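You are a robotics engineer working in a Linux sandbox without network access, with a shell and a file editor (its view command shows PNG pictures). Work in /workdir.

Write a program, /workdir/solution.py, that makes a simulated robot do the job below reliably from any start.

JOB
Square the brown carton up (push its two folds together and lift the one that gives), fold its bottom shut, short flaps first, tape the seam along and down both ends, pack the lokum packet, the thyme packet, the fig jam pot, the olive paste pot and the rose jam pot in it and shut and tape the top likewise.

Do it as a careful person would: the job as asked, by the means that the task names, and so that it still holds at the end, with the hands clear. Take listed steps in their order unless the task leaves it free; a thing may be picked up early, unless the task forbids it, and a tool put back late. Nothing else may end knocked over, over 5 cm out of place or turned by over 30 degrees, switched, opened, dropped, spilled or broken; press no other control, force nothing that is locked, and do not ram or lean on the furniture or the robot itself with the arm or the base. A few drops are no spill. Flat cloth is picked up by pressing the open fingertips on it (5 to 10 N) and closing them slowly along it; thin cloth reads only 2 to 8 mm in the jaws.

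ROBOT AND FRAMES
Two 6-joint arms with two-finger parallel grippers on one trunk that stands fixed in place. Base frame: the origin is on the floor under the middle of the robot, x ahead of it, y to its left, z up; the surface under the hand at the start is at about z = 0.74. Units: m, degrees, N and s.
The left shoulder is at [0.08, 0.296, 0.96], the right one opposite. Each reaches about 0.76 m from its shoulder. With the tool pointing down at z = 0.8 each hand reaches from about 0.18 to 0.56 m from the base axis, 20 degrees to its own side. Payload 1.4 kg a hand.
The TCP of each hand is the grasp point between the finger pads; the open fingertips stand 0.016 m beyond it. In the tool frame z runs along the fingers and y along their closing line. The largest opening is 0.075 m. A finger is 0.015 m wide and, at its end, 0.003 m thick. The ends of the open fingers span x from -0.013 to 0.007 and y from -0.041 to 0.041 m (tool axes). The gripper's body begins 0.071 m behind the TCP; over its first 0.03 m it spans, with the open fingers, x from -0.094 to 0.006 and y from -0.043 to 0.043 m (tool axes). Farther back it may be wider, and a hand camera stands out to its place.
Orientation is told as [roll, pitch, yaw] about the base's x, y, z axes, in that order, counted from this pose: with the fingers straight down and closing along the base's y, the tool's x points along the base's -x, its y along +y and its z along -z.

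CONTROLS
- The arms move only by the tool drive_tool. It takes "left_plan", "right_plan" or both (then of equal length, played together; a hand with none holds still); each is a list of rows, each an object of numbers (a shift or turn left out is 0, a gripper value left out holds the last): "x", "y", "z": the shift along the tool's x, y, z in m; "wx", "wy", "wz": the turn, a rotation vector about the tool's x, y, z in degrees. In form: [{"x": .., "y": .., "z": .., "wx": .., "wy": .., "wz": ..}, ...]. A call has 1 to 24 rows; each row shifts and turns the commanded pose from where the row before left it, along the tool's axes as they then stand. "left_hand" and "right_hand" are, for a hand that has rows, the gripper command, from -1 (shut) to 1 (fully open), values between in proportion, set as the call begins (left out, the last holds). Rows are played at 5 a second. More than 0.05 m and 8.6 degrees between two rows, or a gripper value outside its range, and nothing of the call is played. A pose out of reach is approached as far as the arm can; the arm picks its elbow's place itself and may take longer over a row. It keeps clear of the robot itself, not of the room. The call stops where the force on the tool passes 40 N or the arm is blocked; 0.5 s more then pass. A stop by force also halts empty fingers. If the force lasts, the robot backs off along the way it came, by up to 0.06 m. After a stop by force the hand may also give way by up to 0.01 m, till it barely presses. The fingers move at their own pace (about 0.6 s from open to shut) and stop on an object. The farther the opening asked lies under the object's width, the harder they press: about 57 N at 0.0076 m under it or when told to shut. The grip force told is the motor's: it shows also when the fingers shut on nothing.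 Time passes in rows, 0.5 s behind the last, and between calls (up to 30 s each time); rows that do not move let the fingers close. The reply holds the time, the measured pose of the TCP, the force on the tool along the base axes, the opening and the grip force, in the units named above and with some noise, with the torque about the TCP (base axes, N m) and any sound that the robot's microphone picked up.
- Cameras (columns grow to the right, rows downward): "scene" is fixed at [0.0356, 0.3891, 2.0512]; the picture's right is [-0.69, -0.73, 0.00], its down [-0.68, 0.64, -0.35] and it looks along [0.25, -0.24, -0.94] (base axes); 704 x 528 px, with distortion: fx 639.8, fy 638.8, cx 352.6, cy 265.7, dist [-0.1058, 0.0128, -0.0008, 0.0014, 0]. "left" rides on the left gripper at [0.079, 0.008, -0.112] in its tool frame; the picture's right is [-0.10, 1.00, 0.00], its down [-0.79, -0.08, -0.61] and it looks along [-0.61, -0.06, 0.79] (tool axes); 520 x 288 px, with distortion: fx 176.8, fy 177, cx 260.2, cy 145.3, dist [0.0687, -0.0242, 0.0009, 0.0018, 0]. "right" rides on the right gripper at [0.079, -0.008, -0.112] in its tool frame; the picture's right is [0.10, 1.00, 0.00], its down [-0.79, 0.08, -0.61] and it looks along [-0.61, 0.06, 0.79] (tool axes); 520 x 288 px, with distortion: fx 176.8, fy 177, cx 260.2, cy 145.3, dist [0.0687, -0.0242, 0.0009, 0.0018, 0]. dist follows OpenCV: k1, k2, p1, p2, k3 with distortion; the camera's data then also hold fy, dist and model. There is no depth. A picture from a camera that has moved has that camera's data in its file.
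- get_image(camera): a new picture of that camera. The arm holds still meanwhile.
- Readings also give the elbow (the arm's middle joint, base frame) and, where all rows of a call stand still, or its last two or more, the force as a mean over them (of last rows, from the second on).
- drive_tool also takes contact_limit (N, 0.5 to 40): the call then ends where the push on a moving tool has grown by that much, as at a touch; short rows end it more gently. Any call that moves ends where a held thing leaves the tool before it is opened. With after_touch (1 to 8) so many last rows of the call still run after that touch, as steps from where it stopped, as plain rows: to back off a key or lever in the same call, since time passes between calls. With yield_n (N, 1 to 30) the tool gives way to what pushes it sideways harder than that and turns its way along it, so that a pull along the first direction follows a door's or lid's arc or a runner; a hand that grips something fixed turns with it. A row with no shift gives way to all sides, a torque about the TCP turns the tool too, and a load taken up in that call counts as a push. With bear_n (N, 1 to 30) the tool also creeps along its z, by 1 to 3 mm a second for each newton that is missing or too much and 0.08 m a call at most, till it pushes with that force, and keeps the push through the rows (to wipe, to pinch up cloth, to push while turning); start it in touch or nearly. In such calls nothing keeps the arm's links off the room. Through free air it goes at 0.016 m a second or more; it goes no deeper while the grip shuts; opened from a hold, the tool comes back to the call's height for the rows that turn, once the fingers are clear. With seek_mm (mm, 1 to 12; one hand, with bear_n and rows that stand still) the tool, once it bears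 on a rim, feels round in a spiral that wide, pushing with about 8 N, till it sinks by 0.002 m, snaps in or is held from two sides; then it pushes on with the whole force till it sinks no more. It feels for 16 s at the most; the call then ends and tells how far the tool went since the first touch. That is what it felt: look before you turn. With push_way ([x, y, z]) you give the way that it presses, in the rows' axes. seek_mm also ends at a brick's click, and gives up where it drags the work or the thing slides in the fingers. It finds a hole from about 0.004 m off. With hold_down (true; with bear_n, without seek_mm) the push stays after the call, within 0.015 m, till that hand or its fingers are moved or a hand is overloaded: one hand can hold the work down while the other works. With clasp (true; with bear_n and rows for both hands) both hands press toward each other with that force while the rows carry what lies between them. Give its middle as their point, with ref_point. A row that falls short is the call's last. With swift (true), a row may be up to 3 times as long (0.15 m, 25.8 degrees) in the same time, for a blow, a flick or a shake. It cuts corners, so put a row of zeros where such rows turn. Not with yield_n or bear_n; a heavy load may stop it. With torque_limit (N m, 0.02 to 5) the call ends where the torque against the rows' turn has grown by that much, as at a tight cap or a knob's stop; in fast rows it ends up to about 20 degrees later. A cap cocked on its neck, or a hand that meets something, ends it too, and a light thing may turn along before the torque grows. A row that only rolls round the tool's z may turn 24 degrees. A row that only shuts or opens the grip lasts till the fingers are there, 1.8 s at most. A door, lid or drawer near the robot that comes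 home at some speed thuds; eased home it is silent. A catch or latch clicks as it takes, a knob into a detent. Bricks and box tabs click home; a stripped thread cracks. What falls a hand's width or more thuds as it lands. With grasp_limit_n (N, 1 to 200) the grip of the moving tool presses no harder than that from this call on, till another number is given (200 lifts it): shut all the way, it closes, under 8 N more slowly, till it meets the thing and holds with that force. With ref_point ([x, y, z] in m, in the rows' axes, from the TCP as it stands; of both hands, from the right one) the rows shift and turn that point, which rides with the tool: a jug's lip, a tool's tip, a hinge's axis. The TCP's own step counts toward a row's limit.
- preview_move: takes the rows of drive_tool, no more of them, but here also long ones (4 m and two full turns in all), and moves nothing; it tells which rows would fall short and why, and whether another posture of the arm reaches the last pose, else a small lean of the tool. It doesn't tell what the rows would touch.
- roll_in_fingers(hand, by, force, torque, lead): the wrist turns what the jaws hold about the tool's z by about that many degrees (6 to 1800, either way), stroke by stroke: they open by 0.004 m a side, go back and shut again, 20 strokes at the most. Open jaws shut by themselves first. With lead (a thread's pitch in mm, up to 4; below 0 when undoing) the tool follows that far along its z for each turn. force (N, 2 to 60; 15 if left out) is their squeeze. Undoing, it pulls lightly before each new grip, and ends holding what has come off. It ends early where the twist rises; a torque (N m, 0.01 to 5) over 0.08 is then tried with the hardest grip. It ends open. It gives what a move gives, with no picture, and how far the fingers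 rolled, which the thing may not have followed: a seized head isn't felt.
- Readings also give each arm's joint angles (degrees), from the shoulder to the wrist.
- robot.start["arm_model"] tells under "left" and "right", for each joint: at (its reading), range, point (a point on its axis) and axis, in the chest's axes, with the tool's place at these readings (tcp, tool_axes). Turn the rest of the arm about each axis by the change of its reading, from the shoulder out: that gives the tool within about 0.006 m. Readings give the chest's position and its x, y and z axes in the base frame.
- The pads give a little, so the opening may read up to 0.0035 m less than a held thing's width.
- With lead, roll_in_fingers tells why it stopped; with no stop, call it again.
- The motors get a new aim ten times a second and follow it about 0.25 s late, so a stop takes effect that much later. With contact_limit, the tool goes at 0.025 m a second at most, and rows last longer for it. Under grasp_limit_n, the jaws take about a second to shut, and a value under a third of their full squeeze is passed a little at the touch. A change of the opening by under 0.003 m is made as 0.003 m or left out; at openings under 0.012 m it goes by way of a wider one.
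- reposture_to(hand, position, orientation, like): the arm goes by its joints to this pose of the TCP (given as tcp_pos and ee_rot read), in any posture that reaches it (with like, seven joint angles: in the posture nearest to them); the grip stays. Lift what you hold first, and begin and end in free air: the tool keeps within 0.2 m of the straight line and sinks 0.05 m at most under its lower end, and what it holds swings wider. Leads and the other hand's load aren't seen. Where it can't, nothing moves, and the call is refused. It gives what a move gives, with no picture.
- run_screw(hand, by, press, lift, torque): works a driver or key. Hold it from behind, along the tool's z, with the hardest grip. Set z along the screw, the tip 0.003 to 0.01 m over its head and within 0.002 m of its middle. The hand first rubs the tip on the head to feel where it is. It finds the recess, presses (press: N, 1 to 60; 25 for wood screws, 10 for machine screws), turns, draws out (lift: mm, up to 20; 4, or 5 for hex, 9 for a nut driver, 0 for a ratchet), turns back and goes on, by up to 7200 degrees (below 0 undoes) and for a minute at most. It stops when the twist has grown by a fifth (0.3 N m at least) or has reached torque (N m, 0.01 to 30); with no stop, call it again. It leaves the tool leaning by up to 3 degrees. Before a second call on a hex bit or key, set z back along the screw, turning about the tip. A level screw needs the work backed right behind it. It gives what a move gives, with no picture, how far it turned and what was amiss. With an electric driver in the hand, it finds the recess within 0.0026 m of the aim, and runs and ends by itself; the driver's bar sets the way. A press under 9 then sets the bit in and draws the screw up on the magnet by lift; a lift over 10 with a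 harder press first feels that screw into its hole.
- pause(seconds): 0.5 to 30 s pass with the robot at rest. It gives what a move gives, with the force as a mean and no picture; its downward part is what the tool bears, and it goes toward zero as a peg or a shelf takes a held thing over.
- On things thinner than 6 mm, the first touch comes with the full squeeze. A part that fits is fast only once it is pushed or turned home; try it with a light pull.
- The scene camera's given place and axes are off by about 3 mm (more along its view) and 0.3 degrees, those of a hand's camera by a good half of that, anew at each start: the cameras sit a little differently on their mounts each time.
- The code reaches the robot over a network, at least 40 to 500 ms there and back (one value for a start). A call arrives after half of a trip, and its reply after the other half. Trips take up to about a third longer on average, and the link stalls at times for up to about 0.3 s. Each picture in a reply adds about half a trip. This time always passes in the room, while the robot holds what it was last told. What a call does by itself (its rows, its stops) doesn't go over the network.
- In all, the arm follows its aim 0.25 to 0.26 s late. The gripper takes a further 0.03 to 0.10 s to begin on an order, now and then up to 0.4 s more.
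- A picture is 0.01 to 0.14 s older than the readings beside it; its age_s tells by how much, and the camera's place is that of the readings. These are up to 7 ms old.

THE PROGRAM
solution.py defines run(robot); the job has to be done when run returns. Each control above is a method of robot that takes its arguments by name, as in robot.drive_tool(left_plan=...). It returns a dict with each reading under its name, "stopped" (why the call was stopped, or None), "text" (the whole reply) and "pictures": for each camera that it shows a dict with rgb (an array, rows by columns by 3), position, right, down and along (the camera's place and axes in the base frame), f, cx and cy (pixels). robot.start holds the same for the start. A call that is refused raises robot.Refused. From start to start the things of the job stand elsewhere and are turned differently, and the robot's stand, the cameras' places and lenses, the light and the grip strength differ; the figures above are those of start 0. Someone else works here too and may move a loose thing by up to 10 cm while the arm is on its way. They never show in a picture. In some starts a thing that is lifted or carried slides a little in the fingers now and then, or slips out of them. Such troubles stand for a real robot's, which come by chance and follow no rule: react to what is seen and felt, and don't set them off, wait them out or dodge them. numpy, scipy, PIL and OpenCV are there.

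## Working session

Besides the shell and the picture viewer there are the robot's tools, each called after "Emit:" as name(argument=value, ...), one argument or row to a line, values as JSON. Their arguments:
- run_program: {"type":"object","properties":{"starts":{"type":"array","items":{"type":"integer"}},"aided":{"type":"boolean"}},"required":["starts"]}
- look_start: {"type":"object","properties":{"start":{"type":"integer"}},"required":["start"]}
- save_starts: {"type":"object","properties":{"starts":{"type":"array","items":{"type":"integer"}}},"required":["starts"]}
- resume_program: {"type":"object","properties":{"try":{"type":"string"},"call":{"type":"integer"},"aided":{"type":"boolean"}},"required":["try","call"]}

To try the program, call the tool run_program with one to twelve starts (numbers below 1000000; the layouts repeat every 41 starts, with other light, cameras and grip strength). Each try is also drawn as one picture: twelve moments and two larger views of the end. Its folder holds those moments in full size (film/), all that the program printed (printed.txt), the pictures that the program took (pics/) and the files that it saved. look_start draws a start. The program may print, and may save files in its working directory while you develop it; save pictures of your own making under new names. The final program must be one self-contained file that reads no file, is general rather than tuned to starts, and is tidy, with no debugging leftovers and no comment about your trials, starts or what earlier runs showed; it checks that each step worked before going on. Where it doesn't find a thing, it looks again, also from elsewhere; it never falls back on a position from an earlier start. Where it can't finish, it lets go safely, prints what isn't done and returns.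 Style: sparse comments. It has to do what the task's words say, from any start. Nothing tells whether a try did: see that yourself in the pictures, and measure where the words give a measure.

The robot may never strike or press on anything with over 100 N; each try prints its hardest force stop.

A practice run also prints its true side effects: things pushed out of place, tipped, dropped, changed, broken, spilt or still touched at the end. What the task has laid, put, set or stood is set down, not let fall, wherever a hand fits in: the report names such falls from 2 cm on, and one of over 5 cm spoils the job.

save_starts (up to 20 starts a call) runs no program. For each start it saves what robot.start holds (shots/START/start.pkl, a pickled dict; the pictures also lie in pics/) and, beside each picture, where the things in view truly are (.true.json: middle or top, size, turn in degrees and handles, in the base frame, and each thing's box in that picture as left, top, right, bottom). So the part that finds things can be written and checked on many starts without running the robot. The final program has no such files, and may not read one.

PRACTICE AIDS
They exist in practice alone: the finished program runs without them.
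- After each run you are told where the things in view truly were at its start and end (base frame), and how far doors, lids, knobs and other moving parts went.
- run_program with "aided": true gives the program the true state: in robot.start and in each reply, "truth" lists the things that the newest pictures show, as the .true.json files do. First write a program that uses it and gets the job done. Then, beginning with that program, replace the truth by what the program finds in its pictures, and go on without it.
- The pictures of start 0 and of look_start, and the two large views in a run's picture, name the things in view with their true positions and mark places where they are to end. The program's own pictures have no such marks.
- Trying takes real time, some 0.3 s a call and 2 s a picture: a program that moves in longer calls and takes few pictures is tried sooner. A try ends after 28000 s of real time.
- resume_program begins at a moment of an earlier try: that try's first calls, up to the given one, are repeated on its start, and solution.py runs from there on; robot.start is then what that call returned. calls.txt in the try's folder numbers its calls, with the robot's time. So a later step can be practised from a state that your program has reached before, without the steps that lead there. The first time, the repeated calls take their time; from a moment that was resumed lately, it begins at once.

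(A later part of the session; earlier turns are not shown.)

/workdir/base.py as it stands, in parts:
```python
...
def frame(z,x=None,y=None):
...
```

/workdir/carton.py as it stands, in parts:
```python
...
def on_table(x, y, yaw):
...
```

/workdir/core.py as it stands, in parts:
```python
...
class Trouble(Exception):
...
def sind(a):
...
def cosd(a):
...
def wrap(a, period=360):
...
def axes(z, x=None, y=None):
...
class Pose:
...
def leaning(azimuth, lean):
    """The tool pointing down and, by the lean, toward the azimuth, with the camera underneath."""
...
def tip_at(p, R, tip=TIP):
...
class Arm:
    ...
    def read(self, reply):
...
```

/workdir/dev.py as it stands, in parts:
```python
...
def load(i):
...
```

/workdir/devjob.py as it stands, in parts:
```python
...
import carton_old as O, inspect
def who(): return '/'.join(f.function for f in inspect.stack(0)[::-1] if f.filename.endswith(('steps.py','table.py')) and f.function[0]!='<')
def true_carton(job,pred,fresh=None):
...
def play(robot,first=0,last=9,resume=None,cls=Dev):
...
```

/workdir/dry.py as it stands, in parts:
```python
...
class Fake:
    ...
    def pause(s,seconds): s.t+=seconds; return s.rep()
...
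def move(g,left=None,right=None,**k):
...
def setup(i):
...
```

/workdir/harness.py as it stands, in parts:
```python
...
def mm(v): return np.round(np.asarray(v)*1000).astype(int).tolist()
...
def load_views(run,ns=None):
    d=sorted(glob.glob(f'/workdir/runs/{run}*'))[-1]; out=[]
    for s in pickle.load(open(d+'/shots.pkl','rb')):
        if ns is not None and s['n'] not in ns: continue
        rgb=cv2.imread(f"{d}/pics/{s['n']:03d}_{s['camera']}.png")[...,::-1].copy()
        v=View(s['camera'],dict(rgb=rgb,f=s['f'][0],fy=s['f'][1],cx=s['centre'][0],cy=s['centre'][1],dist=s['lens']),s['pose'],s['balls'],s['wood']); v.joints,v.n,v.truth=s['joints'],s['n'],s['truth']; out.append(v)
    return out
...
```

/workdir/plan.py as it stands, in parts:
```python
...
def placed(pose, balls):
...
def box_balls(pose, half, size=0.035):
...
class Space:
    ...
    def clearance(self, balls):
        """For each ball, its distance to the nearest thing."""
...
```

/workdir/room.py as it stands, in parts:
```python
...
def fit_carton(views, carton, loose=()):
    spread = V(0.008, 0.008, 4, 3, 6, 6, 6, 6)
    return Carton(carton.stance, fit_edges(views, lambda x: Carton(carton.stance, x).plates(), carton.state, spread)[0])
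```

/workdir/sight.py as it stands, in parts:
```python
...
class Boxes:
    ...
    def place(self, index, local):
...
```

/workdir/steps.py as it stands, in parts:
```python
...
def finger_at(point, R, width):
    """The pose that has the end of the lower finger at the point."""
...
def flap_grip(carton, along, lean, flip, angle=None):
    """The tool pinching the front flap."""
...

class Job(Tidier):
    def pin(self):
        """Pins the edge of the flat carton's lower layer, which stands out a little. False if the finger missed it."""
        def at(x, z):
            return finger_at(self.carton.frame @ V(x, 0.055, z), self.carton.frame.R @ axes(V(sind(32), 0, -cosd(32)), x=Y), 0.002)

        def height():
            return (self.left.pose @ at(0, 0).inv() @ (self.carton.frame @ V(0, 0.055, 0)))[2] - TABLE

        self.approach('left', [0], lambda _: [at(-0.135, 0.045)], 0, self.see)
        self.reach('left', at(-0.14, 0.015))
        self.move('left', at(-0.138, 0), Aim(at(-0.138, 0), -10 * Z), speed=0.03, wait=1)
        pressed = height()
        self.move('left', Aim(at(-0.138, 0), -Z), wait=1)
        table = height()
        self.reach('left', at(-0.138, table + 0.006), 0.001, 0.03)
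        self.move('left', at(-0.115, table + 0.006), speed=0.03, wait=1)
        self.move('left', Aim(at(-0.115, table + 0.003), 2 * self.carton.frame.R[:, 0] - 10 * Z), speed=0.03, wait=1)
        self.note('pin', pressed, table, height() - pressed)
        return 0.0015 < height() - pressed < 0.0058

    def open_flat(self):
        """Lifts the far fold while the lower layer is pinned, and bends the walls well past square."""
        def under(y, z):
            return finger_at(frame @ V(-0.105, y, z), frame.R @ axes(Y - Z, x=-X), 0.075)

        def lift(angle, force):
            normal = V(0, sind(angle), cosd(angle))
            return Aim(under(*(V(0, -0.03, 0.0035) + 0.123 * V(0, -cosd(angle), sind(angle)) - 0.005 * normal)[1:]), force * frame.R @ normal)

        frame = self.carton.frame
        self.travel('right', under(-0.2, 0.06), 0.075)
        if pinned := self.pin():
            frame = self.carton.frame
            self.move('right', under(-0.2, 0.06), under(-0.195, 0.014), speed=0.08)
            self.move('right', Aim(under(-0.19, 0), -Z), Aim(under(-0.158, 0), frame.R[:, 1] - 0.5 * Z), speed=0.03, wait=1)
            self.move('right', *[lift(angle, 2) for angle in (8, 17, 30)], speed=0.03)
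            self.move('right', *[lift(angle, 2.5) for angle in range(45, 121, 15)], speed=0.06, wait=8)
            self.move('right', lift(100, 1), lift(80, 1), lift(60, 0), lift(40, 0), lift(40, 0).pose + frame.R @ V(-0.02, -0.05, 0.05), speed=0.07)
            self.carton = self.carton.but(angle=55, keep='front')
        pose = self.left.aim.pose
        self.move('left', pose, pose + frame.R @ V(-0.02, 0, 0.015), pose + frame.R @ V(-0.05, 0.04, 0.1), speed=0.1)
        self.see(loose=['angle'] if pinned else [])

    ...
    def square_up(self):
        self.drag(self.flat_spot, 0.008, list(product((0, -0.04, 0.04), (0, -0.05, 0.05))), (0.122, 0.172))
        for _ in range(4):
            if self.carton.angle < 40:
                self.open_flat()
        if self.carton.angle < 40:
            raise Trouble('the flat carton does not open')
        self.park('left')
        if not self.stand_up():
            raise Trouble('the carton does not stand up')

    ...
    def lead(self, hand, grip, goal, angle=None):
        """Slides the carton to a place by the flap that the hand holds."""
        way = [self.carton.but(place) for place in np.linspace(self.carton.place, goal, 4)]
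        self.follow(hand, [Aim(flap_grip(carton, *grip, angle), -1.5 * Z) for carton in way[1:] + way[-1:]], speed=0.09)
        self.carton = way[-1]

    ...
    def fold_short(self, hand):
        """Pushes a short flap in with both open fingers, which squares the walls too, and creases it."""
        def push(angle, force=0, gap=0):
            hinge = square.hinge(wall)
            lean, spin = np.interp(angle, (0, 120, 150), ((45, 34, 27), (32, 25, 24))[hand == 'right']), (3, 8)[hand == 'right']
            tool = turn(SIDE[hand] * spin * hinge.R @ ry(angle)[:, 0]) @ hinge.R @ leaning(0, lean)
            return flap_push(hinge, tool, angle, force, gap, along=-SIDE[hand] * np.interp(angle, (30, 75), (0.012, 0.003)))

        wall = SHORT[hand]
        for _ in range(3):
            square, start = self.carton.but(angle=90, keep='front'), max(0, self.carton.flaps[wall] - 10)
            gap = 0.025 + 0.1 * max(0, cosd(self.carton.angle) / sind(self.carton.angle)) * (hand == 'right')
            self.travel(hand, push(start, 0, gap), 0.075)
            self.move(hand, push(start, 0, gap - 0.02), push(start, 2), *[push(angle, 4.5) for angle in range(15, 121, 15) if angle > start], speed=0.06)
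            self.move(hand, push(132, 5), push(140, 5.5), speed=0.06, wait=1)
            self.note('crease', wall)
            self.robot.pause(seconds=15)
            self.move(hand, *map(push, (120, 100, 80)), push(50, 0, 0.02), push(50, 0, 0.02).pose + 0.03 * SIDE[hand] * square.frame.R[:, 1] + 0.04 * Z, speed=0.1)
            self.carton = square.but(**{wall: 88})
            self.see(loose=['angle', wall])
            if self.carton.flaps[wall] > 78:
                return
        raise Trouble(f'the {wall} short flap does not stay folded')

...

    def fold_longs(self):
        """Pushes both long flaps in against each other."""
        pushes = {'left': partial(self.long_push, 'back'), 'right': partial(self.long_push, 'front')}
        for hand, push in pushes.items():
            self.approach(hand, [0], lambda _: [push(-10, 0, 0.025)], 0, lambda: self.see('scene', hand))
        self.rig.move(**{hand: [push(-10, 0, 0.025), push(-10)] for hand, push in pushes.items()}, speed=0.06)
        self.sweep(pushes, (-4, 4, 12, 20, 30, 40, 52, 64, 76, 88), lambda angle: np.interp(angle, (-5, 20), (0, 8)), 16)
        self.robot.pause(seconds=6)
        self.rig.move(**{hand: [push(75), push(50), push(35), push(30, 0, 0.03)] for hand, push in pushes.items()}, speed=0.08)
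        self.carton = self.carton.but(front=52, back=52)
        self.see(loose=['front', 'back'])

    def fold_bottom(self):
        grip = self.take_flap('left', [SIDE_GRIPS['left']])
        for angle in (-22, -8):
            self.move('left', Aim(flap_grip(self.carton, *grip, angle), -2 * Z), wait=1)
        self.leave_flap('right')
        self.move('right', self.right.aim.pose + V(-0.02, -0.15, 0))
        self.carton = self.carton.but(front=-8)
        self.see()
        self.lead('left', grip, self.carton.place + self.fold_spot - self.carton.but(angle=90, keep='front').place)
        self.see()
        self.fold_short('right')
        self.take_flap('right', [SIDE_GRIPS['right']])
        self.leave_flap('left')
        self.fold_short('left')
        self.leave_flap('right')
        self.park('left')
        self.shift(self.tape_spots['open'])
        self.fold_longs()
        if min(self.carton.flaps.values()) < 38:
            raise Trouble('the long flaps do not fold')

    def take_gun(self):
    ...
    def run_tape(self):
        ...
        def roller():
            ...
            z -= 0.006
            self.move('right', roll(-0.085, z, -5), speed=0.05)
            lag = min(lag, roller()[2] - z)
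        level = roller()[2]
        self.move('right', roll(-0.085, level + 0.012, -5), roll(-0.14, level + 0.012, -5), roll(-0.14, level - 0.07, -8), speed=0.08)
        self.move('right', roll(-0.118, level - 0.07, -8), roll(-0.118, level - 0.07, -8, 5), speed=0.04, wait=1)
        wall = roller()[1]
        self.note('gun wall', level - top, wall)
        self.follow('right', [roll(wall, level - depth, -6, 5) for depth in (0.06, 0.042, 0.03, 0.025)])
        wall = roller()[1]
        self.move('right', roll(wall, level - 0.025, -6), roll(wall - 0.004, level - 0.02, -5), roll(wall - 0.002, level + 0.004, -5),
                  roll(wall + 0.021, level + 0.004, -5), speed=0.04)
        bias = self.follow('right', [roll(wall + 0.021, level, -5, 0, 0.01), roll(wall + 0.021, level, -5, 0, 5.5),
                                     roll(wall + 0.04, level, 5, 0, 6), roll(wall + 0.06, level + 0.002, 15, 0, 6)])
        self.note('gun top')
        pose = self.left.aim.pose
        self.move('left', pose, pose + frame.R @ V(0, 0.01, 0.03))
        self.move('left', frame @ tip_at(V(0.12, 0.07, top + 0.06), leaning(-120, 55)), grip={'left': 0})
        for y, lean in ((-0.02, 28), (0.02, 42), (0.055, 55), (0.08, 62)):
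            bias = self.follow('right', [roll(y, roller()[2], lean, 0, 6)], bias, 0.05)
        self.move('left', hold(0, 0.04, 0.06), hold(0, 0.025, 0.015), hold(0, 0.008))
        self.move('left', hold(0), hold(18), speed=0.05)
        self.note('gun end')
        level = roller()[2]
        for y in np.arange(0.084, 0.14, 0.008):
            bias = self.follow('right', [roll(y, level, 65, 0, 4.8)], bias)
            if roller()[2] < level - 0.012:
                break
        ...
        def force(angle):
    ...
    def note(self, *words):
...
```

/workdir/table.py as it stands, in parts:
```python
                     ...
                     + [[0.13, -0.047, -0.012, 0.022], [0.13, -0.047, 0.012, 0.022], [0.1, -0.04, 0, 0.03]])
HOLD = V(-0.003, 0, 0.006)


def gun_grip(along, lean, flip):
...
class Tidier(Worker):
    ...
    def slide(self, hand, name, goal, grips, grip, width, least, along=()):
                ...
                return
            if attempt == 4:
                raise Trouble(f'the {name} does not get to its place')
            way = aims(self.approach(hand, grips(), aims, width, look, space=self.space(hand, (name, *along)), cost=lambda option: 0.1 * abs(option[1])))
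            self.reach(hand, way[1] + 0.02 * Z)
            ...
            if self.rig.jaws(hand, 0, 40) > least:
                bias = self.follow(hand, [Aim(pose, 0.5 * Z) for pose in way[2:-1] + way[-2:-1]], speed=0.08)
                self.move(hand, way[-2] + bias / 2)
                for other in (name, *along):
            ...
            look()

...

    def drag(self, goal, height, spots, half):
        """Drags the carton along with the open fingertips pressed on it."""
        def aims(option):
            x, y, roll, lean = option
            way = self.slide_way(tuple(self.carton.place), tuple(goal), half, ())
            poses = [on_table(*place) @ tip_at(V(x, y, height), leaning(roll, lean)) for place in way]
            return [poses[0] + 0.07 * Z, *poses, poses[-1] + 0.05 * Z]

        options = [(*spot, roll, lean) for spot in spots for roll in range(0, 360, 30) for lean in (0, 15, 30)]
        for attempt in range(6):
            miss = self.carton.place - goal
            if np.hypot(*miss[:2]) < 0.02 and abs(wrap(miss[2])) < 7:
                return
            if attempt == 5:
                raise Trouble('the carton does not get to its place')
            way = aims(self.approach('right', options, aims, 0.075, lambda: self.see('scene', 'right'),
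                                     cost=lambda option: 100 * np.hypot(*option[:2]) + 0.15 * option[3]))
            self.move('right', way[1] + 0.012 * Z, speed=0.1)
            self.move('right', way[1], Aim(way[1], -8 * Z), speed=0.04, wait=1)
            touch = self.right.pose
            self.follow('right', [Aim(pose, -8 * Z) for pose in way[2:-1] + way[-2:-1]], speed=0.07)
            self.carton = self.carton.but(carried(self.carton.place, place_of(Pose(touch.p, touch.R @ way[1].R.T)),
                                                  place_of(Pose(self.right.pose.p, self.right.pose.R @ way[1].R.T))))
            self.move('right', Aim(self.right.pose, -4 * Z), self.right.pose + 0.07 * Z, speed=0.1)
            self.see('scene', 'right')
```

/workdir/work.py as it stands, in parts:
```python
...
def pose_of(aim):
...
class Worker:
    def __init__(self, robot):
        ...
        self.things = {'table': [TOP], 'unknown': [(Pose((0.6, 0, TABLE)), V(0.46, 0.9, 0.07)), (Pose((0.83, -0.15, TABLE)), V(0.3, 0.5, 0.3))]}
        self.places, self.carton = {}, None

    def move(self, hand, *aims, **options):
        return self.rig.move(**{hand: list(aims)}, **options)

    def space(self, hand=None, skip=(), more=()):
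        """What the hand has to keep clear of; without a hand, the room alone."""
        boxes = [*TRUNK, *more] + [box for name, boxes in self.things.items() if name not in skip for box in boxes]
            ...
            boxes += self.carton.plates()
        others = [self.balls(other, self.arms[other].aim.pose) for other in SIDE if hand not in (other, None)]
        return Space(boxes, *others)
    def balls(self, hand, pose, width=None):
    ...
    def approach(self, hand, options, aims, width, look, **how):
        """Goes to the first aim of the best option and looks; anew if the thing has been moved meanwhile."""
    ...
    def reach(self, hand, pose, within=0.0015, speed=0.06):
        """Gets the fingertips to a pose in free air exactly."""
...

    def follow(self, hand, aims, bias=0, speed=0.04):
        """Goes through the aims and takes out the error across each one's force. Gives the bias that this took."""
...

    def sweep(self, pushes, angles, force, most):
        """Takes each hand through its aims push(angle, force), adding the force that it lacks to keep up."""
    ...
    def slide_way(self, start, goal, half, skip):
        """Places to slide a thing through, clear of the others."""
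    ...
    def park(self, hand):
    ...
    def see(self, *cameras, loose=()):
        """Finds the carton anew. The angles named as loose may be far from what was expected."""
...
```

```bash
cd /workdir; python - <<'E'
h=open('harness.py').read()
h=h.replace("""    for s in pickle.load(open(d+'/shots.pkl','rb')):
        if ns is not None and s['n'] not in ns: continue
        rgb=cv2.imread(f"{d}/pics/{s['n']:03d}_{s['camera']}.png")[...,::-1].copy()""","""    S=pickle.load(open(d+'/shots.pkl','rb')); F=sorted(glob.glob(d+'/pics/*.png'),key=lambda f:int(os.path.basename(f).split('_')[0]))[-len(S):]
    for s,f in zip(S,F):
        assert s['camera'] in f,(s['n'],f)
        if ns is not None and s['n'] not in ns: continue
        rgb=cv2.imread(f)[...,::-1].copy()""")
open('harness.py','w').write(h)

w=open('work.py').read()
old=w[w.index("    def follow(self"):w.index("    def sweep(self")]
new='''    def follow(self, speed=0.04, **ways):
        """Takes the hands through their aims and takes out the error across each aim's force."""
        for aims in zip(*ways.values()):
            aims = dict(zip(ways, aims))
            self.rig.move(**{hand: Aim(aim.pose + self.bias[hand], aim.force, aim.at) for hand, aim in aims.items()}, speed=speed, spin=25)
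            for hand, aim in aims.items():
                way = aim.force / (np.linalg.norm(aim.force) + 1e-9)
                miss = aim.pose @ aim.at - self.arms[hand].pose @ aim.at
                self.bias[hand] = np.clip(self.bias[hand] + 0.6 * (miss - way * (way @ miss)), -0.015, 0.015)

'''
w=w.replace(old,new)
w=w.replace("""    def move(self, hand, *aims, **options):
        return""","""    def move(self, hand, *aims, **options):
        self.bias[hand] = 0
        return""")
w=w.replace("self.places, self.carton = {}, None","self.places, self.carton, self.bias = {}, None, dict.fromkeys(SIDE, 0)")
open('work.py','w').write(w)

t=open('table.py').read()
t=t.replace("""                bias = self.follow(hand, [Aim(pose, 0.5 * Z) for pose in way[2:-1] + way[-2:-1]], speed=0.08)
                self.move(hand, way[-2] + bias / 2)""","""                self.follow(0.08, **{hand: [Aim(pose, 0.5 * Z) for pose in way[2:-1] + way[-2:-1]]})
                self.move(hand, way[-2] + self.bias[hand] / 2)""")
old=t[t.index("    def drag(self"):]
new='''    def drag(self, goal, height, spots, half):
        """Drags the carton along, without turning it, with the open fingertips pressed on it."""
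        def aims(option):
            x, y, roll, lean = option
            way = self.slide_way(tuple(self.carton.place), (*goal[:2], self.carton.place[2]), half, ())
            poses = [on_table(*place) @ tip_at(V(x, y, height), leaning(roll, lean)) for place in way]
            return [poses[0] + 0.07 * Z, *poses, poses[-1] + 0.05 * Z]

        options = [(*spot, roll, lean) for spot in spots for roll in range(0, 360, 30) for lean in (0, 15, 30)]
        for _ in range(5):
            if np.hypot(*(self.carton.place - goal)[:2]) < 0.02:
                return
            way = aims(self.approach('right', options, aims, 0.075, lambda: self.see('scene', 'right'),
                                     cost=lambda option: 100 * np.hypot(*option[:2]) + 0.15 * option[3]))
            self.move('right', way[1] + 0.012 * Z, speed=0.1)
            self.move('right', way[1], Aim(way[1], -8 * Z), speed=0.04, wait=1)
            touch = self.right.tip
            self.follow(0.07, right=[Aim(pose, -8 * Z) for pose in way[2:-1] + way[-2:-1]])
            self.carton = self.carton.but(self.carton.place + (self.right.tip - touch) * V(1, 1, 0))
            self.move('right', Aim(self.right.pose, -4 * Z), self.right.pose + 0.07 * Z, speed=0.1)
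            self.see('scene', 'right')
        raise Trouble('the carton does not get to its place')

    def spin_flat(self, goal):
        """Slides and turns the flat carton under the fingertips of both hands."""
        def aims(hand, option):
            way = self.slide_way(tuple(self.carton.place), tuple(goal), FLAT, ())
            point = rz(-way[:, 2].mean()) @ V(0, 0.095 * SIDE[hand], 0.009)
            poses = [tip_at(on_table(*place) @ point, leaning(*option)) for place in way]
            return [poses[0] + 0.06 * Z, *poses, poses[-1] + 0.05 * Z]

        chosen = {}
        for hand in SIDE:
            options = list(product(-SIDE[hand] * np.arange(10, 91, 20), (10, 20, 30, 40)))
            chosen[hand] = self.approach(hand, options, partial(aims, hand), 0, lambda: self.see('scene', hand), cost=lambda option: 0.2 * option[1],
                                         space=self.space(hand if chosen else None, ['carton']))
        ways = {hand: aims(hand, option) for hand, option in chosen.items()}
        self.rig.move(**{hand: way[1] + 0.012 * Z for hand, way in ways.items()}, speed=0.1)
        self.rig.move(**{hand: [way[1], Aim(way[1], -6 * Z)] for hand, way in ways.items()}, speed=0.04, wait=1)
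        self.follow(0.07, **{hand: [Aim(pose, -6 * Z) for pose in way[2:-1] + way[-2:-1]] for hand, way in ways.items()})
        self.rig.move(**{hand: [Aim(arm.pose, -3 * Z), arm.pose + 0.06 * Z] for hand, arm in self.arms.items()}, speed=0.1)
        self.carton = self.carton.but(goal)
        self.see()

    def place_flat(self):
        """Brings the flat carton to its spot; one that lies askew is turned where there is room for that."""
        def worth(shift):
            gaps = [space.clearance(placed(on_table(*(self.flat_spot + shift)[:2], yaw), outline)).min() for yaw in np.linspace(yaws, 0, 7)]
            return min(*gaps, 0.008) - 0.1 * np.linalg.norm(shift)

        space, outline = self.space(skip=('table', 'carton')), box_balls(Pose((0, 0, 0.01)), V(*FLAT, 0.001), 0.012)
        for _ in range(8):
            yaws = wrap(self.carton.place[2])
            spot = self.flat_spot + max((V(x, y, 0) for x in np.arange(0, -0.11, -0.02) for y in (0, -0.02, -0.04)), key=worth)
            if abs(yaws) < 7:
                return self.drag(self.flat_spot, 0.008, FLAT_SPOTS, FLAT)
            if np.hypot(*(self.carton.place - spot)[:2]) > 0.04:
                self.park('left')
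                self.drag(spot, 0.008, FLAT_SPOTS, FLAT)
            self.spin_flat(V(*spot[:2], self.carton.place[2] - 50 * np.sign(yaws)) if abs(yaws) > 60 else self.flat_spot + V(0, 0, self.carton.place[2] - yaws))
        raise Trouble('the flat carton does not turn')
'''
t=t.replace(old,new).replace("HOLD = V(-0.003, 0, 0.006)\n","HOLD = V(-0.003, 0, 0.006)\nFLAT, FLAT_SPOTS = (0.122, 0.172), list(product((0, -0.04, 0.04), (0, -0.05, 0.05)))\n")
t=t.replace("                return self.drag(self.flat_spot, 0.008, FLAT_SPOTS, FLAT)","                self.park('left')\n                return self.drag(self.flat_spot, 0.008, FLAT_SPOTS, FLAT)")
open('table.py','w').write(t)

s=open('steps.py').read()
s=s.replace("self.drag(self.flat_spot, 0.008, list(product((0, -0.04, 0.04), (0, -0.05, 0.05))), (0.122, 0.172))","self.place_flat()")
old=s[s.index("    def pin(self"):s.index("    def open_flat")]
new='''    def pin(self):
        """Pins the edge of the flat carton's lower layer, which stands out a little. False if the finger missed it."""
        def at(x, z):
            return finger_at(self.carton.frame @ V(x, 0.068, z), self.carton.frame.R @ axes(V(sind(32), 0, -cosd(32)), x=Y), 0.002)

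        def height():
            return (self.left.pose @ at(0, 0).inv() @ (self.carton.frame @ V(0, 0.068, 0)))[2] - TABLE

        self.approach('left', [0], lambda _: [at(-0.135, 0.045)], 0, self.see)
        self.reach('left', at(-0.14, 0.015))
        self.move('left', at(-0.138, 0), Aim(at(-0.138, 0), -10 * Z), speed=0.03, wait=1)
        table = height()
        self.move('left', Aim(at(-0.138, 0), -Z), at(-0.138, table + self.ledge), speed=0.03)
        hs = []
        for x in (-0.137, -0.134, -0.131, -0.128, -0.125, -0.12, -0.114):
            self.follow(0.03, left=[Aim(at(x, table + self.ledge))])
            hs.append(round(1000 * (height() - table), 1))
        self.move('left', Aim(at(-0.114, table + 0.003) + self.bias['left'], 2 * self.carton.frame.R[:, 0] - 10 * Z), speed=0.03, wait=1)
        layers = round((height() - table) / CARD)
        self.note('pin', table, hs, height() - table)
        self.ledge -= 0.0013 * np.sign(layers - 1)
        return layers == 1

'''
s=s.replace(old,new).replace("class Job(Tidier):\n","class Job(Tidier):\n    ledge = 0.005\n\n")
s=s.replace("""        def under(y, z):
            return finger_at(frame @ V(-0.105, y, z), frame.R @ axes(Y - Z, x=-X), 0.075)""","""        def under(y, z):
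            return finger_at(frame @ V(-0.105, y, z), frame.R @ rz(np.interp(y, (-0.12, 0), (0, 15))) @ axes(Y - Z, x=-X), 0.075)""")
s=s.replace("for _ in range(4):\n            if self.carton.angle < 40:","for _ in range(6):\n            if self.carton.angle < 40:")
s=s.replace("""        self.follow(hand, [Aim(flap_grip(carton, *grip, angle), -1.5 * Z) for carton in way[1:] + way[-1:]], speed=0.09)""","""        self.follow(0.09, **{hand: [Aim(flap_grip(carton, *grip, angle), -1.5 * Z) for carton in way[1:] + way[-1:]]})""")
s=s.replace("""            self.move(hand, push(132, 5), push(140, 5.5), speed=0.06, wait=1)
""","""            self.sweep({hand: push}, (130, 138, 144, 144), lambda _: 5, 7.5)
""")
old=s[s.index("    def fold_longs(self"):s.index("    def fold_bottom")]
new='''    def fold_longs(self):
        """Pushes both long flaps in against each other."""
        pushes = {'left': partial(self.long_push, 'back'), 'right': partial(self.long_push, 'front')}
        for _ in range(3):
            start = min(self.carton.flaps['front'], self.carton.flaps['back']) - 6
            for hand, push in pushes.items():
                self.approach(hand, [0], lambda _: [push(start, 0, 0.025)], 0, lambda: self.see('scene', hand))
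            self.rig.move(**{hand: [push(start, 0, 0.025), push(start)] for hand, push in pushes.items()}, speed=0.06)
            angles = [angle for angle in (-4, 4, 12, 20, 30, 40, 52, 64, 76, 86, 88, 88) if angle > start + 3]
            self.sweep(pushes, angles, lambda angle: np.interp(angle - start, (5, 30), (0, 8)), 16)
            self.note('crease', 'longs', [arm.aim.force.round(1).tolist() for arm in self.arms.values()])
            self.robot.pause(seconds=6)
            self.rig.move(**{hand: [push(75), push(50), push(35), push(30, 0, 0.03)] for hand, push in pushes.items()}, speed=0.08)
            self.carton = self.carton.but(front=52, back=52)
            self.see(loose=['front', 'back'])
            if min(self.carton.flaps.values()) > 45:
                return
        if min(self.carton.flaps.values()) < 35:
            raise Trouble('the long flaps do not fold')

'''
s=s.replace(old,new).replace("""        self.fold_longs()
        if min(self.carton.flaps.values()) < 38:
            raise Trouble('the long flaps do not fold')
""","""        self.fold_longs()
""")
import re
s=s.replace("self.follow('right', [roll(wall, level - depth, -6, 5) for depth in (0.06, 0.042, 0.03, 0.025)])","self.follow(right=[roll(wall, level - depth, -6, 5) for depth in (0.06, 0.042, 0.03, 0.025)])")
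s=s.replace("""        bias = self.follow('right', [roll(wall + 0.021, level, -5, 0, 0.01), roll(wall + 0.021, level, -5, 0, 5.5),
                                     roll(""","""        self.follow(right=[roll(wall + 0.021, level, -5, 0, 0.01), roll(wall + 0.021, level, -5, 0, 5.5),
                           roll(""")
s=s.replace("bias = self.follow('right', [roll(y, roller()[2], lean, 0, 6)], bias, 0.05)","self.follow(0.05, right=[roll(y, roller()[2], lean, 0, 6)])")
s=re.sub(r"(bias = )?self\.follow\('right', (\[.*\]), bias\)",r"self.follow(right=\2)",s)
open('steps.py','w').write(s)
r=open('room.py').read()
r=r.replace("    spread = V(0.008, 0.008, 4, 3, 6, 6, 6, 6)\n","    spread = V(0.008, 0.008, 4, 3, *[1e-3 if carton.stance == 'lying' else 6] * 4)\n")
open('room.py','w').write(r)
E
grep -n "follow" steps.py | cut -c1-170; python dry.py 123456789 34 10 13 | grep -v -e 'splay' -e 'ARMS.* [0-7]$' -e 'ROOM.* [0-7]$' -e 'TIGHT.* [0-4] \[' | cut -c1-220; python - <<'E'
import sys; sys.path.insert(0,'/workdir')
from dry import *
os.chdir('/tmp/dry')
print([(i,round(j.carton.place[2]),mm(j.rear)) for i in range(40) for j in [setup(i)] if abs(j.carton.place[2])>28])
E
```

```text
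53:            self.follow(0.03, left=[Aim(at(x, table + self.ledge))])
147:        self.follow(0.09, **{hand: [Aim(flap_grip(carton, *grip, angle), -1.5 * Z) for carton in way[1:] + way[-1:]]})
301:        self.follow(right=[roll(wall, level - depth, -6, 5) for depth in (0.06, 0.042, 0.03, 0.025)])
305:        self.follow(right=[roll(wall + 0.021, level, -5, 0, 0.01), roll(wall + 0.021, level, -5, 0, 5.5),
312:            self.follow(0.05, right=[roll(y, roller()[2], lean, 0, 6)])
318:            self.follow(right=[roll(y, level, 65, 0, 4.8)])
322:        self.follow(right=[roll(y + 0.003, level - 0.026, 66, tilt=3), roll(y - 0.003, level - 0.026, 66, -5.5, tilt=3)])
324:        self.follow(right=[roll(y, level - depth, 71 - 180 * depth, -6, tilt=depth * 120) for depth in (0.035, 0.05, 0.066)])
326:        self.follow(right=[roll(roller()[1], level - 0.066, lean, -4, tilt=8) for lean in (48, 33)])
layout 34 front 218 rear 628
   time 854
layout 10 front 266 rear 686
   tray (616 188 38.0) (536 228 8.0)
   time 887
layout 13 front 222 rear 606
   tray (485 126 -75.0) (485 186 -0.0)
   ARMS square_up/place_flat/spin_flat -4
   time 926
[(1, -100, 790), (3, -29, 732), (5, -100, 662), (6, -100, 562), (7, -39, 657), (16, -100, 679), (17, -100, 684), (20, -29, 680), (21, -100, 559), (26, 30, 651), (32, -34, 635), (39, 29, 631)]
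```

```bash
cd /workdir; python - <<'E'
w=open('work.py').read()
w=w.replace("def space(self, hand=None, skip=(), more=()):","def space(self, hand=None, skip=(), more=(), passing=()):")
w=w.replace('''"""What the hand has to keep clear of; without a hand, the room alone."""''','''"""What the hand has to keep clear of, the other arm on its way included; without a hand, the room alone."""''')
w=w.replace("others = [self.balls(other, self.arms[other].aim.pose) for other in SIDE if hand not in (other, None)]",
"others = [np.vstack([self.balls(other, pose_of(aim)) for aim in [self.arms[other].aim, *passing]])\n                  for other in SIDE if hand not in (other, None)]")
open('work.py','w').write(w)
t=open('table.py').read()
old=t[t.index("        chosen = {}\n        for hand in SIDE:\n            options = list(product(-SIDE"):t.index("        ways = {hand: aims(hand, option)")]
new='''        chosen = {}
        self.park('right')
        for hand in SIDE:
            options = list(product(-SIDE[hand] * np.arange(10, 91, 20), (10, 20, 30, 40)))
            space = self.space(hand, ['carton'], passing=aims('left', chosen['left']) if chosen else ())
            chosen[hand] = self.approach(hand, options, partial(aims, hand), 0, lambda: self.see('scene', hand), space=space,
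                                         cost=lambda option: 0.2 * option[1] - 0.03 * abs(option[0]) + 3)
'''
t=t.replace(old,new)
open('table.py','w').write(t)
E
python dry.py 12 13 7 26 6 1 | grep -v -e 'splay' -e 'ARMS.* [0-7]$' -e 'ROOM.* [0-7]$' -e 'TIGHT.* [0-4] \[' | cut -c1-220
cat > solution.py <<'E'
import sys; sys.path.insert(0,'/workdir')
from devjob import *
def run(robot): play(robot)
E
```

```text
layout 13 front 222 rear 606
   tray (485 126 -75.0) (485 186 -0.0)
   time 148
layout 7 front 274 rear 657
   time 104
layout 26 front 210 rear 651
   tray (559 231 61.0) (519 251 61.0)
   time 143
layout 6 front 174 rear 562
   tray (530 240 -124.0) (530 240 -139.0)
   time 172
layout 1 front 154 rear 790
   tray (439 165 -13.0) (439 185 2.0)
   time 174
```

Emit:
run_program(
  starts=[34,1,7],
  aided=true,
)

```text
start 34: the program ran to its end; ended at 334 s after 190 calls; force stops 0; side effects: w carton front bottom is still touched; picture: runs/058_start34/film.png
truly, at the start (base frame, m): brown carton middle [0.444, -0.048, 0.742], turned -100.0 degrees; lokum packet middle [0.545, 0.395, 0.759], turned -77.0 degrees; brown carton inside top [0.4, -0.04, 0.813], turned -100.0 degrees; thyme packet middle [0.571, 0.278, 0.761], turned -77.0 degrees; fig jam pot middle [0.614, 0.441, 0.765], turned -77.0 degrees; olive paste pot middle [0.632, 0.363, 0.765], turned -77.0 degrees; rose jam pot middle [0.649, 0.285, 0.765], turned -77.0 degrees; brown carton left bottom flap middle [0.368, -0.004, 0.748], turned to 0.0 degrees (shut 90.0, open 0.0); brown carton front bottom flap middle [0.359, -0.033, 0.742], turned to 0.0 degrees (shut 90.0, open 0.0); brown carton back bottom flap middle [0.334, -0.171, 0.751], turned to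 0.0 degrees (shut 90.0, open 0.0); brown carton left wall middle [0.449, -0.019, 0.748], turned to 2.0 degrees (shut 90.0, open 0.0); brown carton back wall middle [0.419, -0.186, 0.751], turned to 178.0 degrees (shut 90.0, open 0.0); brown carton left top flap middle [0.53, -0.033, 0.748], turned to 0.0 degrees (shut 90.0, open 0.0); brown carton front top flap middle [0.529, -0.063, 0.742], turned to 0.0 degrees (shut 90.0, open 0.0); brown carton back top flap middle [0.504, -0.201, 0.751], turned to 0.0 degrees (shut 90.0, open 0.0)
truly, at the end (base frame, m): brown carton middle [0.345, -0.114, 0.859], turned -90.0 degrees; lokum packet middle [0.545, 0.395, 0.759], turned -77.0 degrees; thyme packet middle [0.571, 0.278, 0.761], turned -77.0 degrees; fig jam pot middle [0.614, 0.441, 0.765], turned -77.0 degrees; olive paste pot middle [0.632, 0.363, 0.765], turned -77.0 degrees; rose jam pot middle [0.649, 0.285, 0.765], turned -77.0 degrees; brown carton front bottom flap middle [0.331, -0.114, 0.944], turned to -1.0 degrees (shut 90.0, open 0.0); brown carton right bottom flap middle [0.404, -0.213, 0.951], turned to 1.4 degrees (shut 90.0, open 0.0); brown carton left bottom flap middle [0.403, -0.009, 0.951], turned to -1.0 degrees (shut 90.0, open 0.0); brown carton left wall middle [0.415, -0.01, 0.869], turned to 91.4 degrees (shut 90.0, open 0.0); brown carton back bottom flap middle [0.473, -0.11, 0.965], turned to 0.8 degrees (shut 90.0, open 0.0); brown carton right wall middle [0.416, -0.213, 0.869], turned to 91.4 degrees (shut 90.0, open 0.0); brown carton back wall middle [0.487, -0.11, 0.88], turned to 88.6 degrees (shut 90.0, open 0.0); brown carton left top flap middle [0.428, -0.011, 0.788], turned to 1.2 degrees (shut 90.0, open 0.0); brown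 carton right top flap middle [0.428, -0.214, 0.788], turned to -1.5 degrees (shut 90.0, open 0.0); brown carton back top flap middle [0.5, -0.11, 0.795], turned to 0.0 degrees (shut 90.0, open 0.0)
truly, parts that move: brown carton left bottom flap turns from 90 (shut) to 0 (open) degrees: 0 at the start, -1 to 0.2 on the way, -1 at the end; brown carton front bottom flap turns from 90 (shut) to 0 (open) degrees: 0 at the start, -15.8 to 5.1 on the way, -1 at the end; brown carton back bottom flap turns from 90 (shut) to 0 (open) degrees: 0 at the start, -3.5 to 3.7 on the way, 0.8 at the end; brown carton left wall turns from 90 (shut) to 0 (open) degrees: 2 at the start, 2 to 135 on the way, 91.4 at the end; brown carton back wall turns from 90 (shut) to 0 (open) degrees: 178 at the start, 45 to 178 on the way, 88.6 at the end; brown carton left top flap turns from 90 (shut) to 0 (open) degrees: 0 at the start, 0 to 1.2 on the way, 1.2 at the end; brown carton front top flap turns from 90 (shut) to 0 (open) degrees: 0 at the start, 0 to 18.6 on the way, 7.9 at the end; brown carton back top flap turns from 90 (shut) to 0 (open) degrees: 0 at the start, 0 to 0 on the way, 0 at the end
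EXC Trouble('the far short flap does not stay folded')

start 1: the program ran to its end; ended at 782 s after 403 calls; force stops 0; side effects: none; picture: runs/058_start1/film.png
truly, at the start (base frame, m): lokum packet middle [0.367, 0.141, 0.759], turned -13.0 degrees; brown carton inside top [0.353, -0.155, 0.813], turned -151.0 degrees; thyme packet middle [0.484, 0.113, 0.761], turned -13.0 degrees; fig jam pot middle [0.356, 0.224, 0.765], turned -13.0 degrees; olive paste pot middle [0.434, 0.205, 0.765], turned -13.0 degrees; rose jam pot middle [0.512, 0.187, 0.765], turned -13.0 degrees; brown carton left wall middle [0.401, -0.179, 0.748], turned to 2.0 degrees (shut 90.0, open 0.0); brown carton left bottom flap middle [0.361, -0.108, 0.748], turned to 0.0 degrees (shut 90.0, open 0.0); brown carton front bottom flap middle [0.333, -0.119, 0.742], turned to 0.0 degrees (shut 90.0, open 0.0); cream gift tray middle [0.44, 0.165, 0.746], turned -13.0 degrees; brown carton left top flap middle [0.442, -0.251, 0.748], turned to 0.0 degrees (shut 90.0, open 0.0); brown carton back wall middle [0.253, -0.263, 0.751], turned to 178.0 degrees (shut 90.0, open 0.0); brown carton front top flap middle [0.418, -0.269, 0.742], turned to 0.0 degrees (shut 90.0, open 0.0); brown carton back bottom flap middle [0.211, -0.188, 0.751], turned to 0.0 degrees (shut 90.0, open 0.0); brown carton back top flap middle [0.296, -0.338, 0.751], turned to 0.0 degrees (shut 90.0, open 0.0); brown carton right bottom flap middle [0.187, -0.206, 0.744], turned to -0.0 degrees (shut 90.0, open 0.0)
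truly, at the end (base frame, m): brown carton middle [0.346, -0.32, 0.861], turned -9.0 degrees; lokum packet middle [0.37, 0.144, 0.759], turned -4.0 degrees; brown carton inside top [0.357, -0.249, 0.906], turned -9.0 degrees; thyme packet middle [0.49, 0.135, 0.761], turned -4.0 degrees; fig jam pot middle [0.346, 0.224, 0.765], turned -4.0 degrees; olive paste pot middle [0.426, 0.218, 0.765], turned -4.0 degrees; rose jam pot middle [0.506, 0.212, 0.765], turned -4.0 degrees; brown carton front bottom flap middle [0.35, -0.297, 0.939], turned to 40.7 degrees (shut 90.0, open 0.0); brown carton back bottom flap middle [0.375, -0.18, 0.948], turned to 1.2 degrees (shut 90.0, open 0.0); brown carton left bottom flap middle [0.295, -0.241, 0.909], turned to 88.4 degrees (shut 90.0, open 0.0); brown carton right bottom flap middle [0.426, -0.259, 0.91], turned to 87.0 degrees (shut 90.0, open 0.0); brown carton back wall middle [0.376, -0.18, 0.861], turned to 92.8 degrees (shut 90.0, open 0.0); brown carton left wall middle [0.26, -0.233, 0.861], turned to 87.2 degrees (shut 90.0, open 0.0); brown carton back top flap middle [0.376, -0.179, 0.775], turned to -1.2 degrees (shut 90.0, open 0.0); brown carton front top flap middle [0.346, -0.317, 0.775], turned to 5.6 degrees (shut 90.0, open 0.0); brown carton left top flap middle [0.26, -0.233, 0.779], turned to -0.2 degrees (shut 90.0, open 0.0)
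truly, parts that move: brown carton left wall turns from 90 (shut) to 0 (open) degrees: 2 at the start, 2 to 115.6 on the way, 87.2 at the end; brown carton left bottom flap turns from 90 (shut) to 0 (open) degrees: 0 at the start, -0.1 to 146.7 on the way, 88.4 at the end; brown carton front bottom flap turns from 90 (shut) to 0 (open) degrees: 0 at the start, -17.3 to 76.1 on the way, 40.7 at the end; brown carton left top flap turns from 90 (shut) to 0 (open) degrees: 0 at the start, -0.3 to 0 on the way, -0.2 at the end; brown carton back wall turns from 90 (shut) to 0 (open) degrees: 178 at the start, 64.4 to 178 on the way, 92.8 at the end; brown carton front top flap turns from 90 (shut) to 0 (open) degrees: 0 at the start, -3 to 18.4 on the way, 5.6 at the end; brown carton back bottom flap turns from 90 (shut) to 0 (open) degrees: 0 at the start, -2.7 to 14.7 on the way, 1.2 at the end; brown carton back top flap turns from 90 (shut) to 0 (open) degrees: 0 at the start, -3.8 to 0.5 on the way, -1.2 at the end
EXC Trouble('the long flaps do not fold')

start 7: the program ran to its end; ended at 499 s after 321 calls; force stops 0; side effects: w gun is still touched; picture: runs/058_start7/film.png
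truly, at the start (base frame, m): brown carton middle [0.494, -0.031, 0.742], turned -129.0 degrees; lokum packet middle [0.555, 0.394, 0.759], turned -168.0 degrees; brown carton inside top [0.459, -0.003, 0.813], turned -129.0 degrees; thyme packet middle [0.437, 0.37, 0.761], turned -168.0 degrees; fig jam pot middle [0.6, 0.324, 0.765], turned -168.0 degrees; olive paste pot middle [0.521, 0.308, 0.765], turned -168.0 degrees; rose jam pot middle [0.443, 0.292, 0.765], turned -168.0 degrees; brown carton back bottom flap middle [0.338, -0.085, 0.751], turned to 0.0 degrees (shut 90.0, open 0.0); brown carton right bottom flap middle [0.322, -0.111, 0.744], turned to -0.0 degrees (shut 90.0, open 0.0); brown carton back wall middle [0.405, -0.14, 0.751], turned to 178.0 degrees (shut 90.0, open 0.0); brown carton front bottom flap middle [0.427, 0.023, 0.742], turned to 0.0 degrees (shut 90.0, open 0.0); brown carton left bottom flap middle [0.449, 0.044, 0.748], turned to 0.0 degrees (shut 90.0, open 0.0); brown carton left wall middle [0.513, -0.008, 0.748], turned to 2.0 degrees (shut 90.0, open 0.0); brown carton back top flap middle [0.472, -0.194, 0.751], turned to 0.0 degrees (shut 90.0, open 0.0); brown carton front top flap middle [0.561, -0.086, 0.742], turned to 0.0 degrees (shut 90.0, open 0.0); brown carton left top flap middle [0.577, -0.06, 0.748], turned to 0.0 degrees (shut 90.0, open 0.0)
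truly, at the end (base frame, m): brown carton middle [0.376, -0.148, 0.861], turned -31.0 degrees; lokum packet middle [0.555, 0.394, 0.759], turned -168.0 degrees; brown carton inside top [0.413, -0.086, 0.906], turned -31.0 degrees; thyme packet middle [0.437, 0.37, 0.761], turned -168.0 degrees; fig jam pot middle [0.6, 0.324, 0.765], turned -168.0 degrees; olive paste pot middle [0.521, 0.308, 0.765], turned -168.0 degrees; rose jam pot middle [0.443, 0.292, 0.765], turned -168.0 degrees; red tape gun middle [0.334, 0.013, 1.042], turned -52.0 degrees; brown carton left bottom flap middle [0.358, -0.055, 0.908], turned to 90.0 degrees (shut 90.0, open 0.0); brown carton left wall middle [0.329, -0.035, 0.861], turned to 87.2 degrees (shut 90.0, open 0.0); brown carton back bottom flap middle [0.437, -0.059, 0.912], turned to 90.3 degrees (shut 90.0, open 0.0); brown carton front bottom flap middle [0.394, -0.117, 0.912], turned to 90.3 degrees (shut 90.0, open 0.0); brown carton back wall middle [0.456, -0.028, 0.861], turned to 92.8 degrees (shut 90.0, open 0.0); brown carton right bottom flap middle [0.473, -0.121, 0.908], turned to 90.0 degrees (shut 90.0, open 0.0); brown carton left top flap middle [0.328, -0.035, 0.779], turned to -0.2 degrees (shut 90.0, open 0.0); brown carton back top flap middle [0.455, -0.029, 0.775], turned to 1.1 degrees (shut 90.0, open 0.0)
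truly, parts that move: brown carton back bottom flap turns from 90 (shut) to 0 (open) degrees: 0 at the start, -3.1 to 90.3 on the way, 90.3 at the end; brown carton right bottom flap turns from 90 (shut) to 0 (open) degrees: -0 at the start, -0 to 142 on the way, 90 at the end; brown carton back wall turns from 90 (shut) to 0 (open) degrees: 178 at the start, 64.9 to 178 on the way, 92.8 at the end; brown carton front bottom flap turns from 90 (shut) to 0 (open) degrees: 0 at the start, -17.4 to 90.3 on the way, 90.3 at the end; brown carton left bottom flap turns from 90 (shut) to 0 (open) degrees: 0 at the start, -0.6 to 149.3 on the way, 90 at the end; brown carton left wall turns from 90 (shut) to 0 (open) degrees: 2 at the start, 2 to 115.1 on the way, 87.2 at the end; brown carton back top flap turns from 90 (shut) to 0 (open) degrees: 0 at the start, -3 to 3 on the way, 1.1 at the end; brown carton front top flap turns from 90 (shut) to 0 (open) degrees: 0 at the start, -0.7 to 9.6 on the way, 0.7 at the end
EXC Trouble('the arm has no way there')
```

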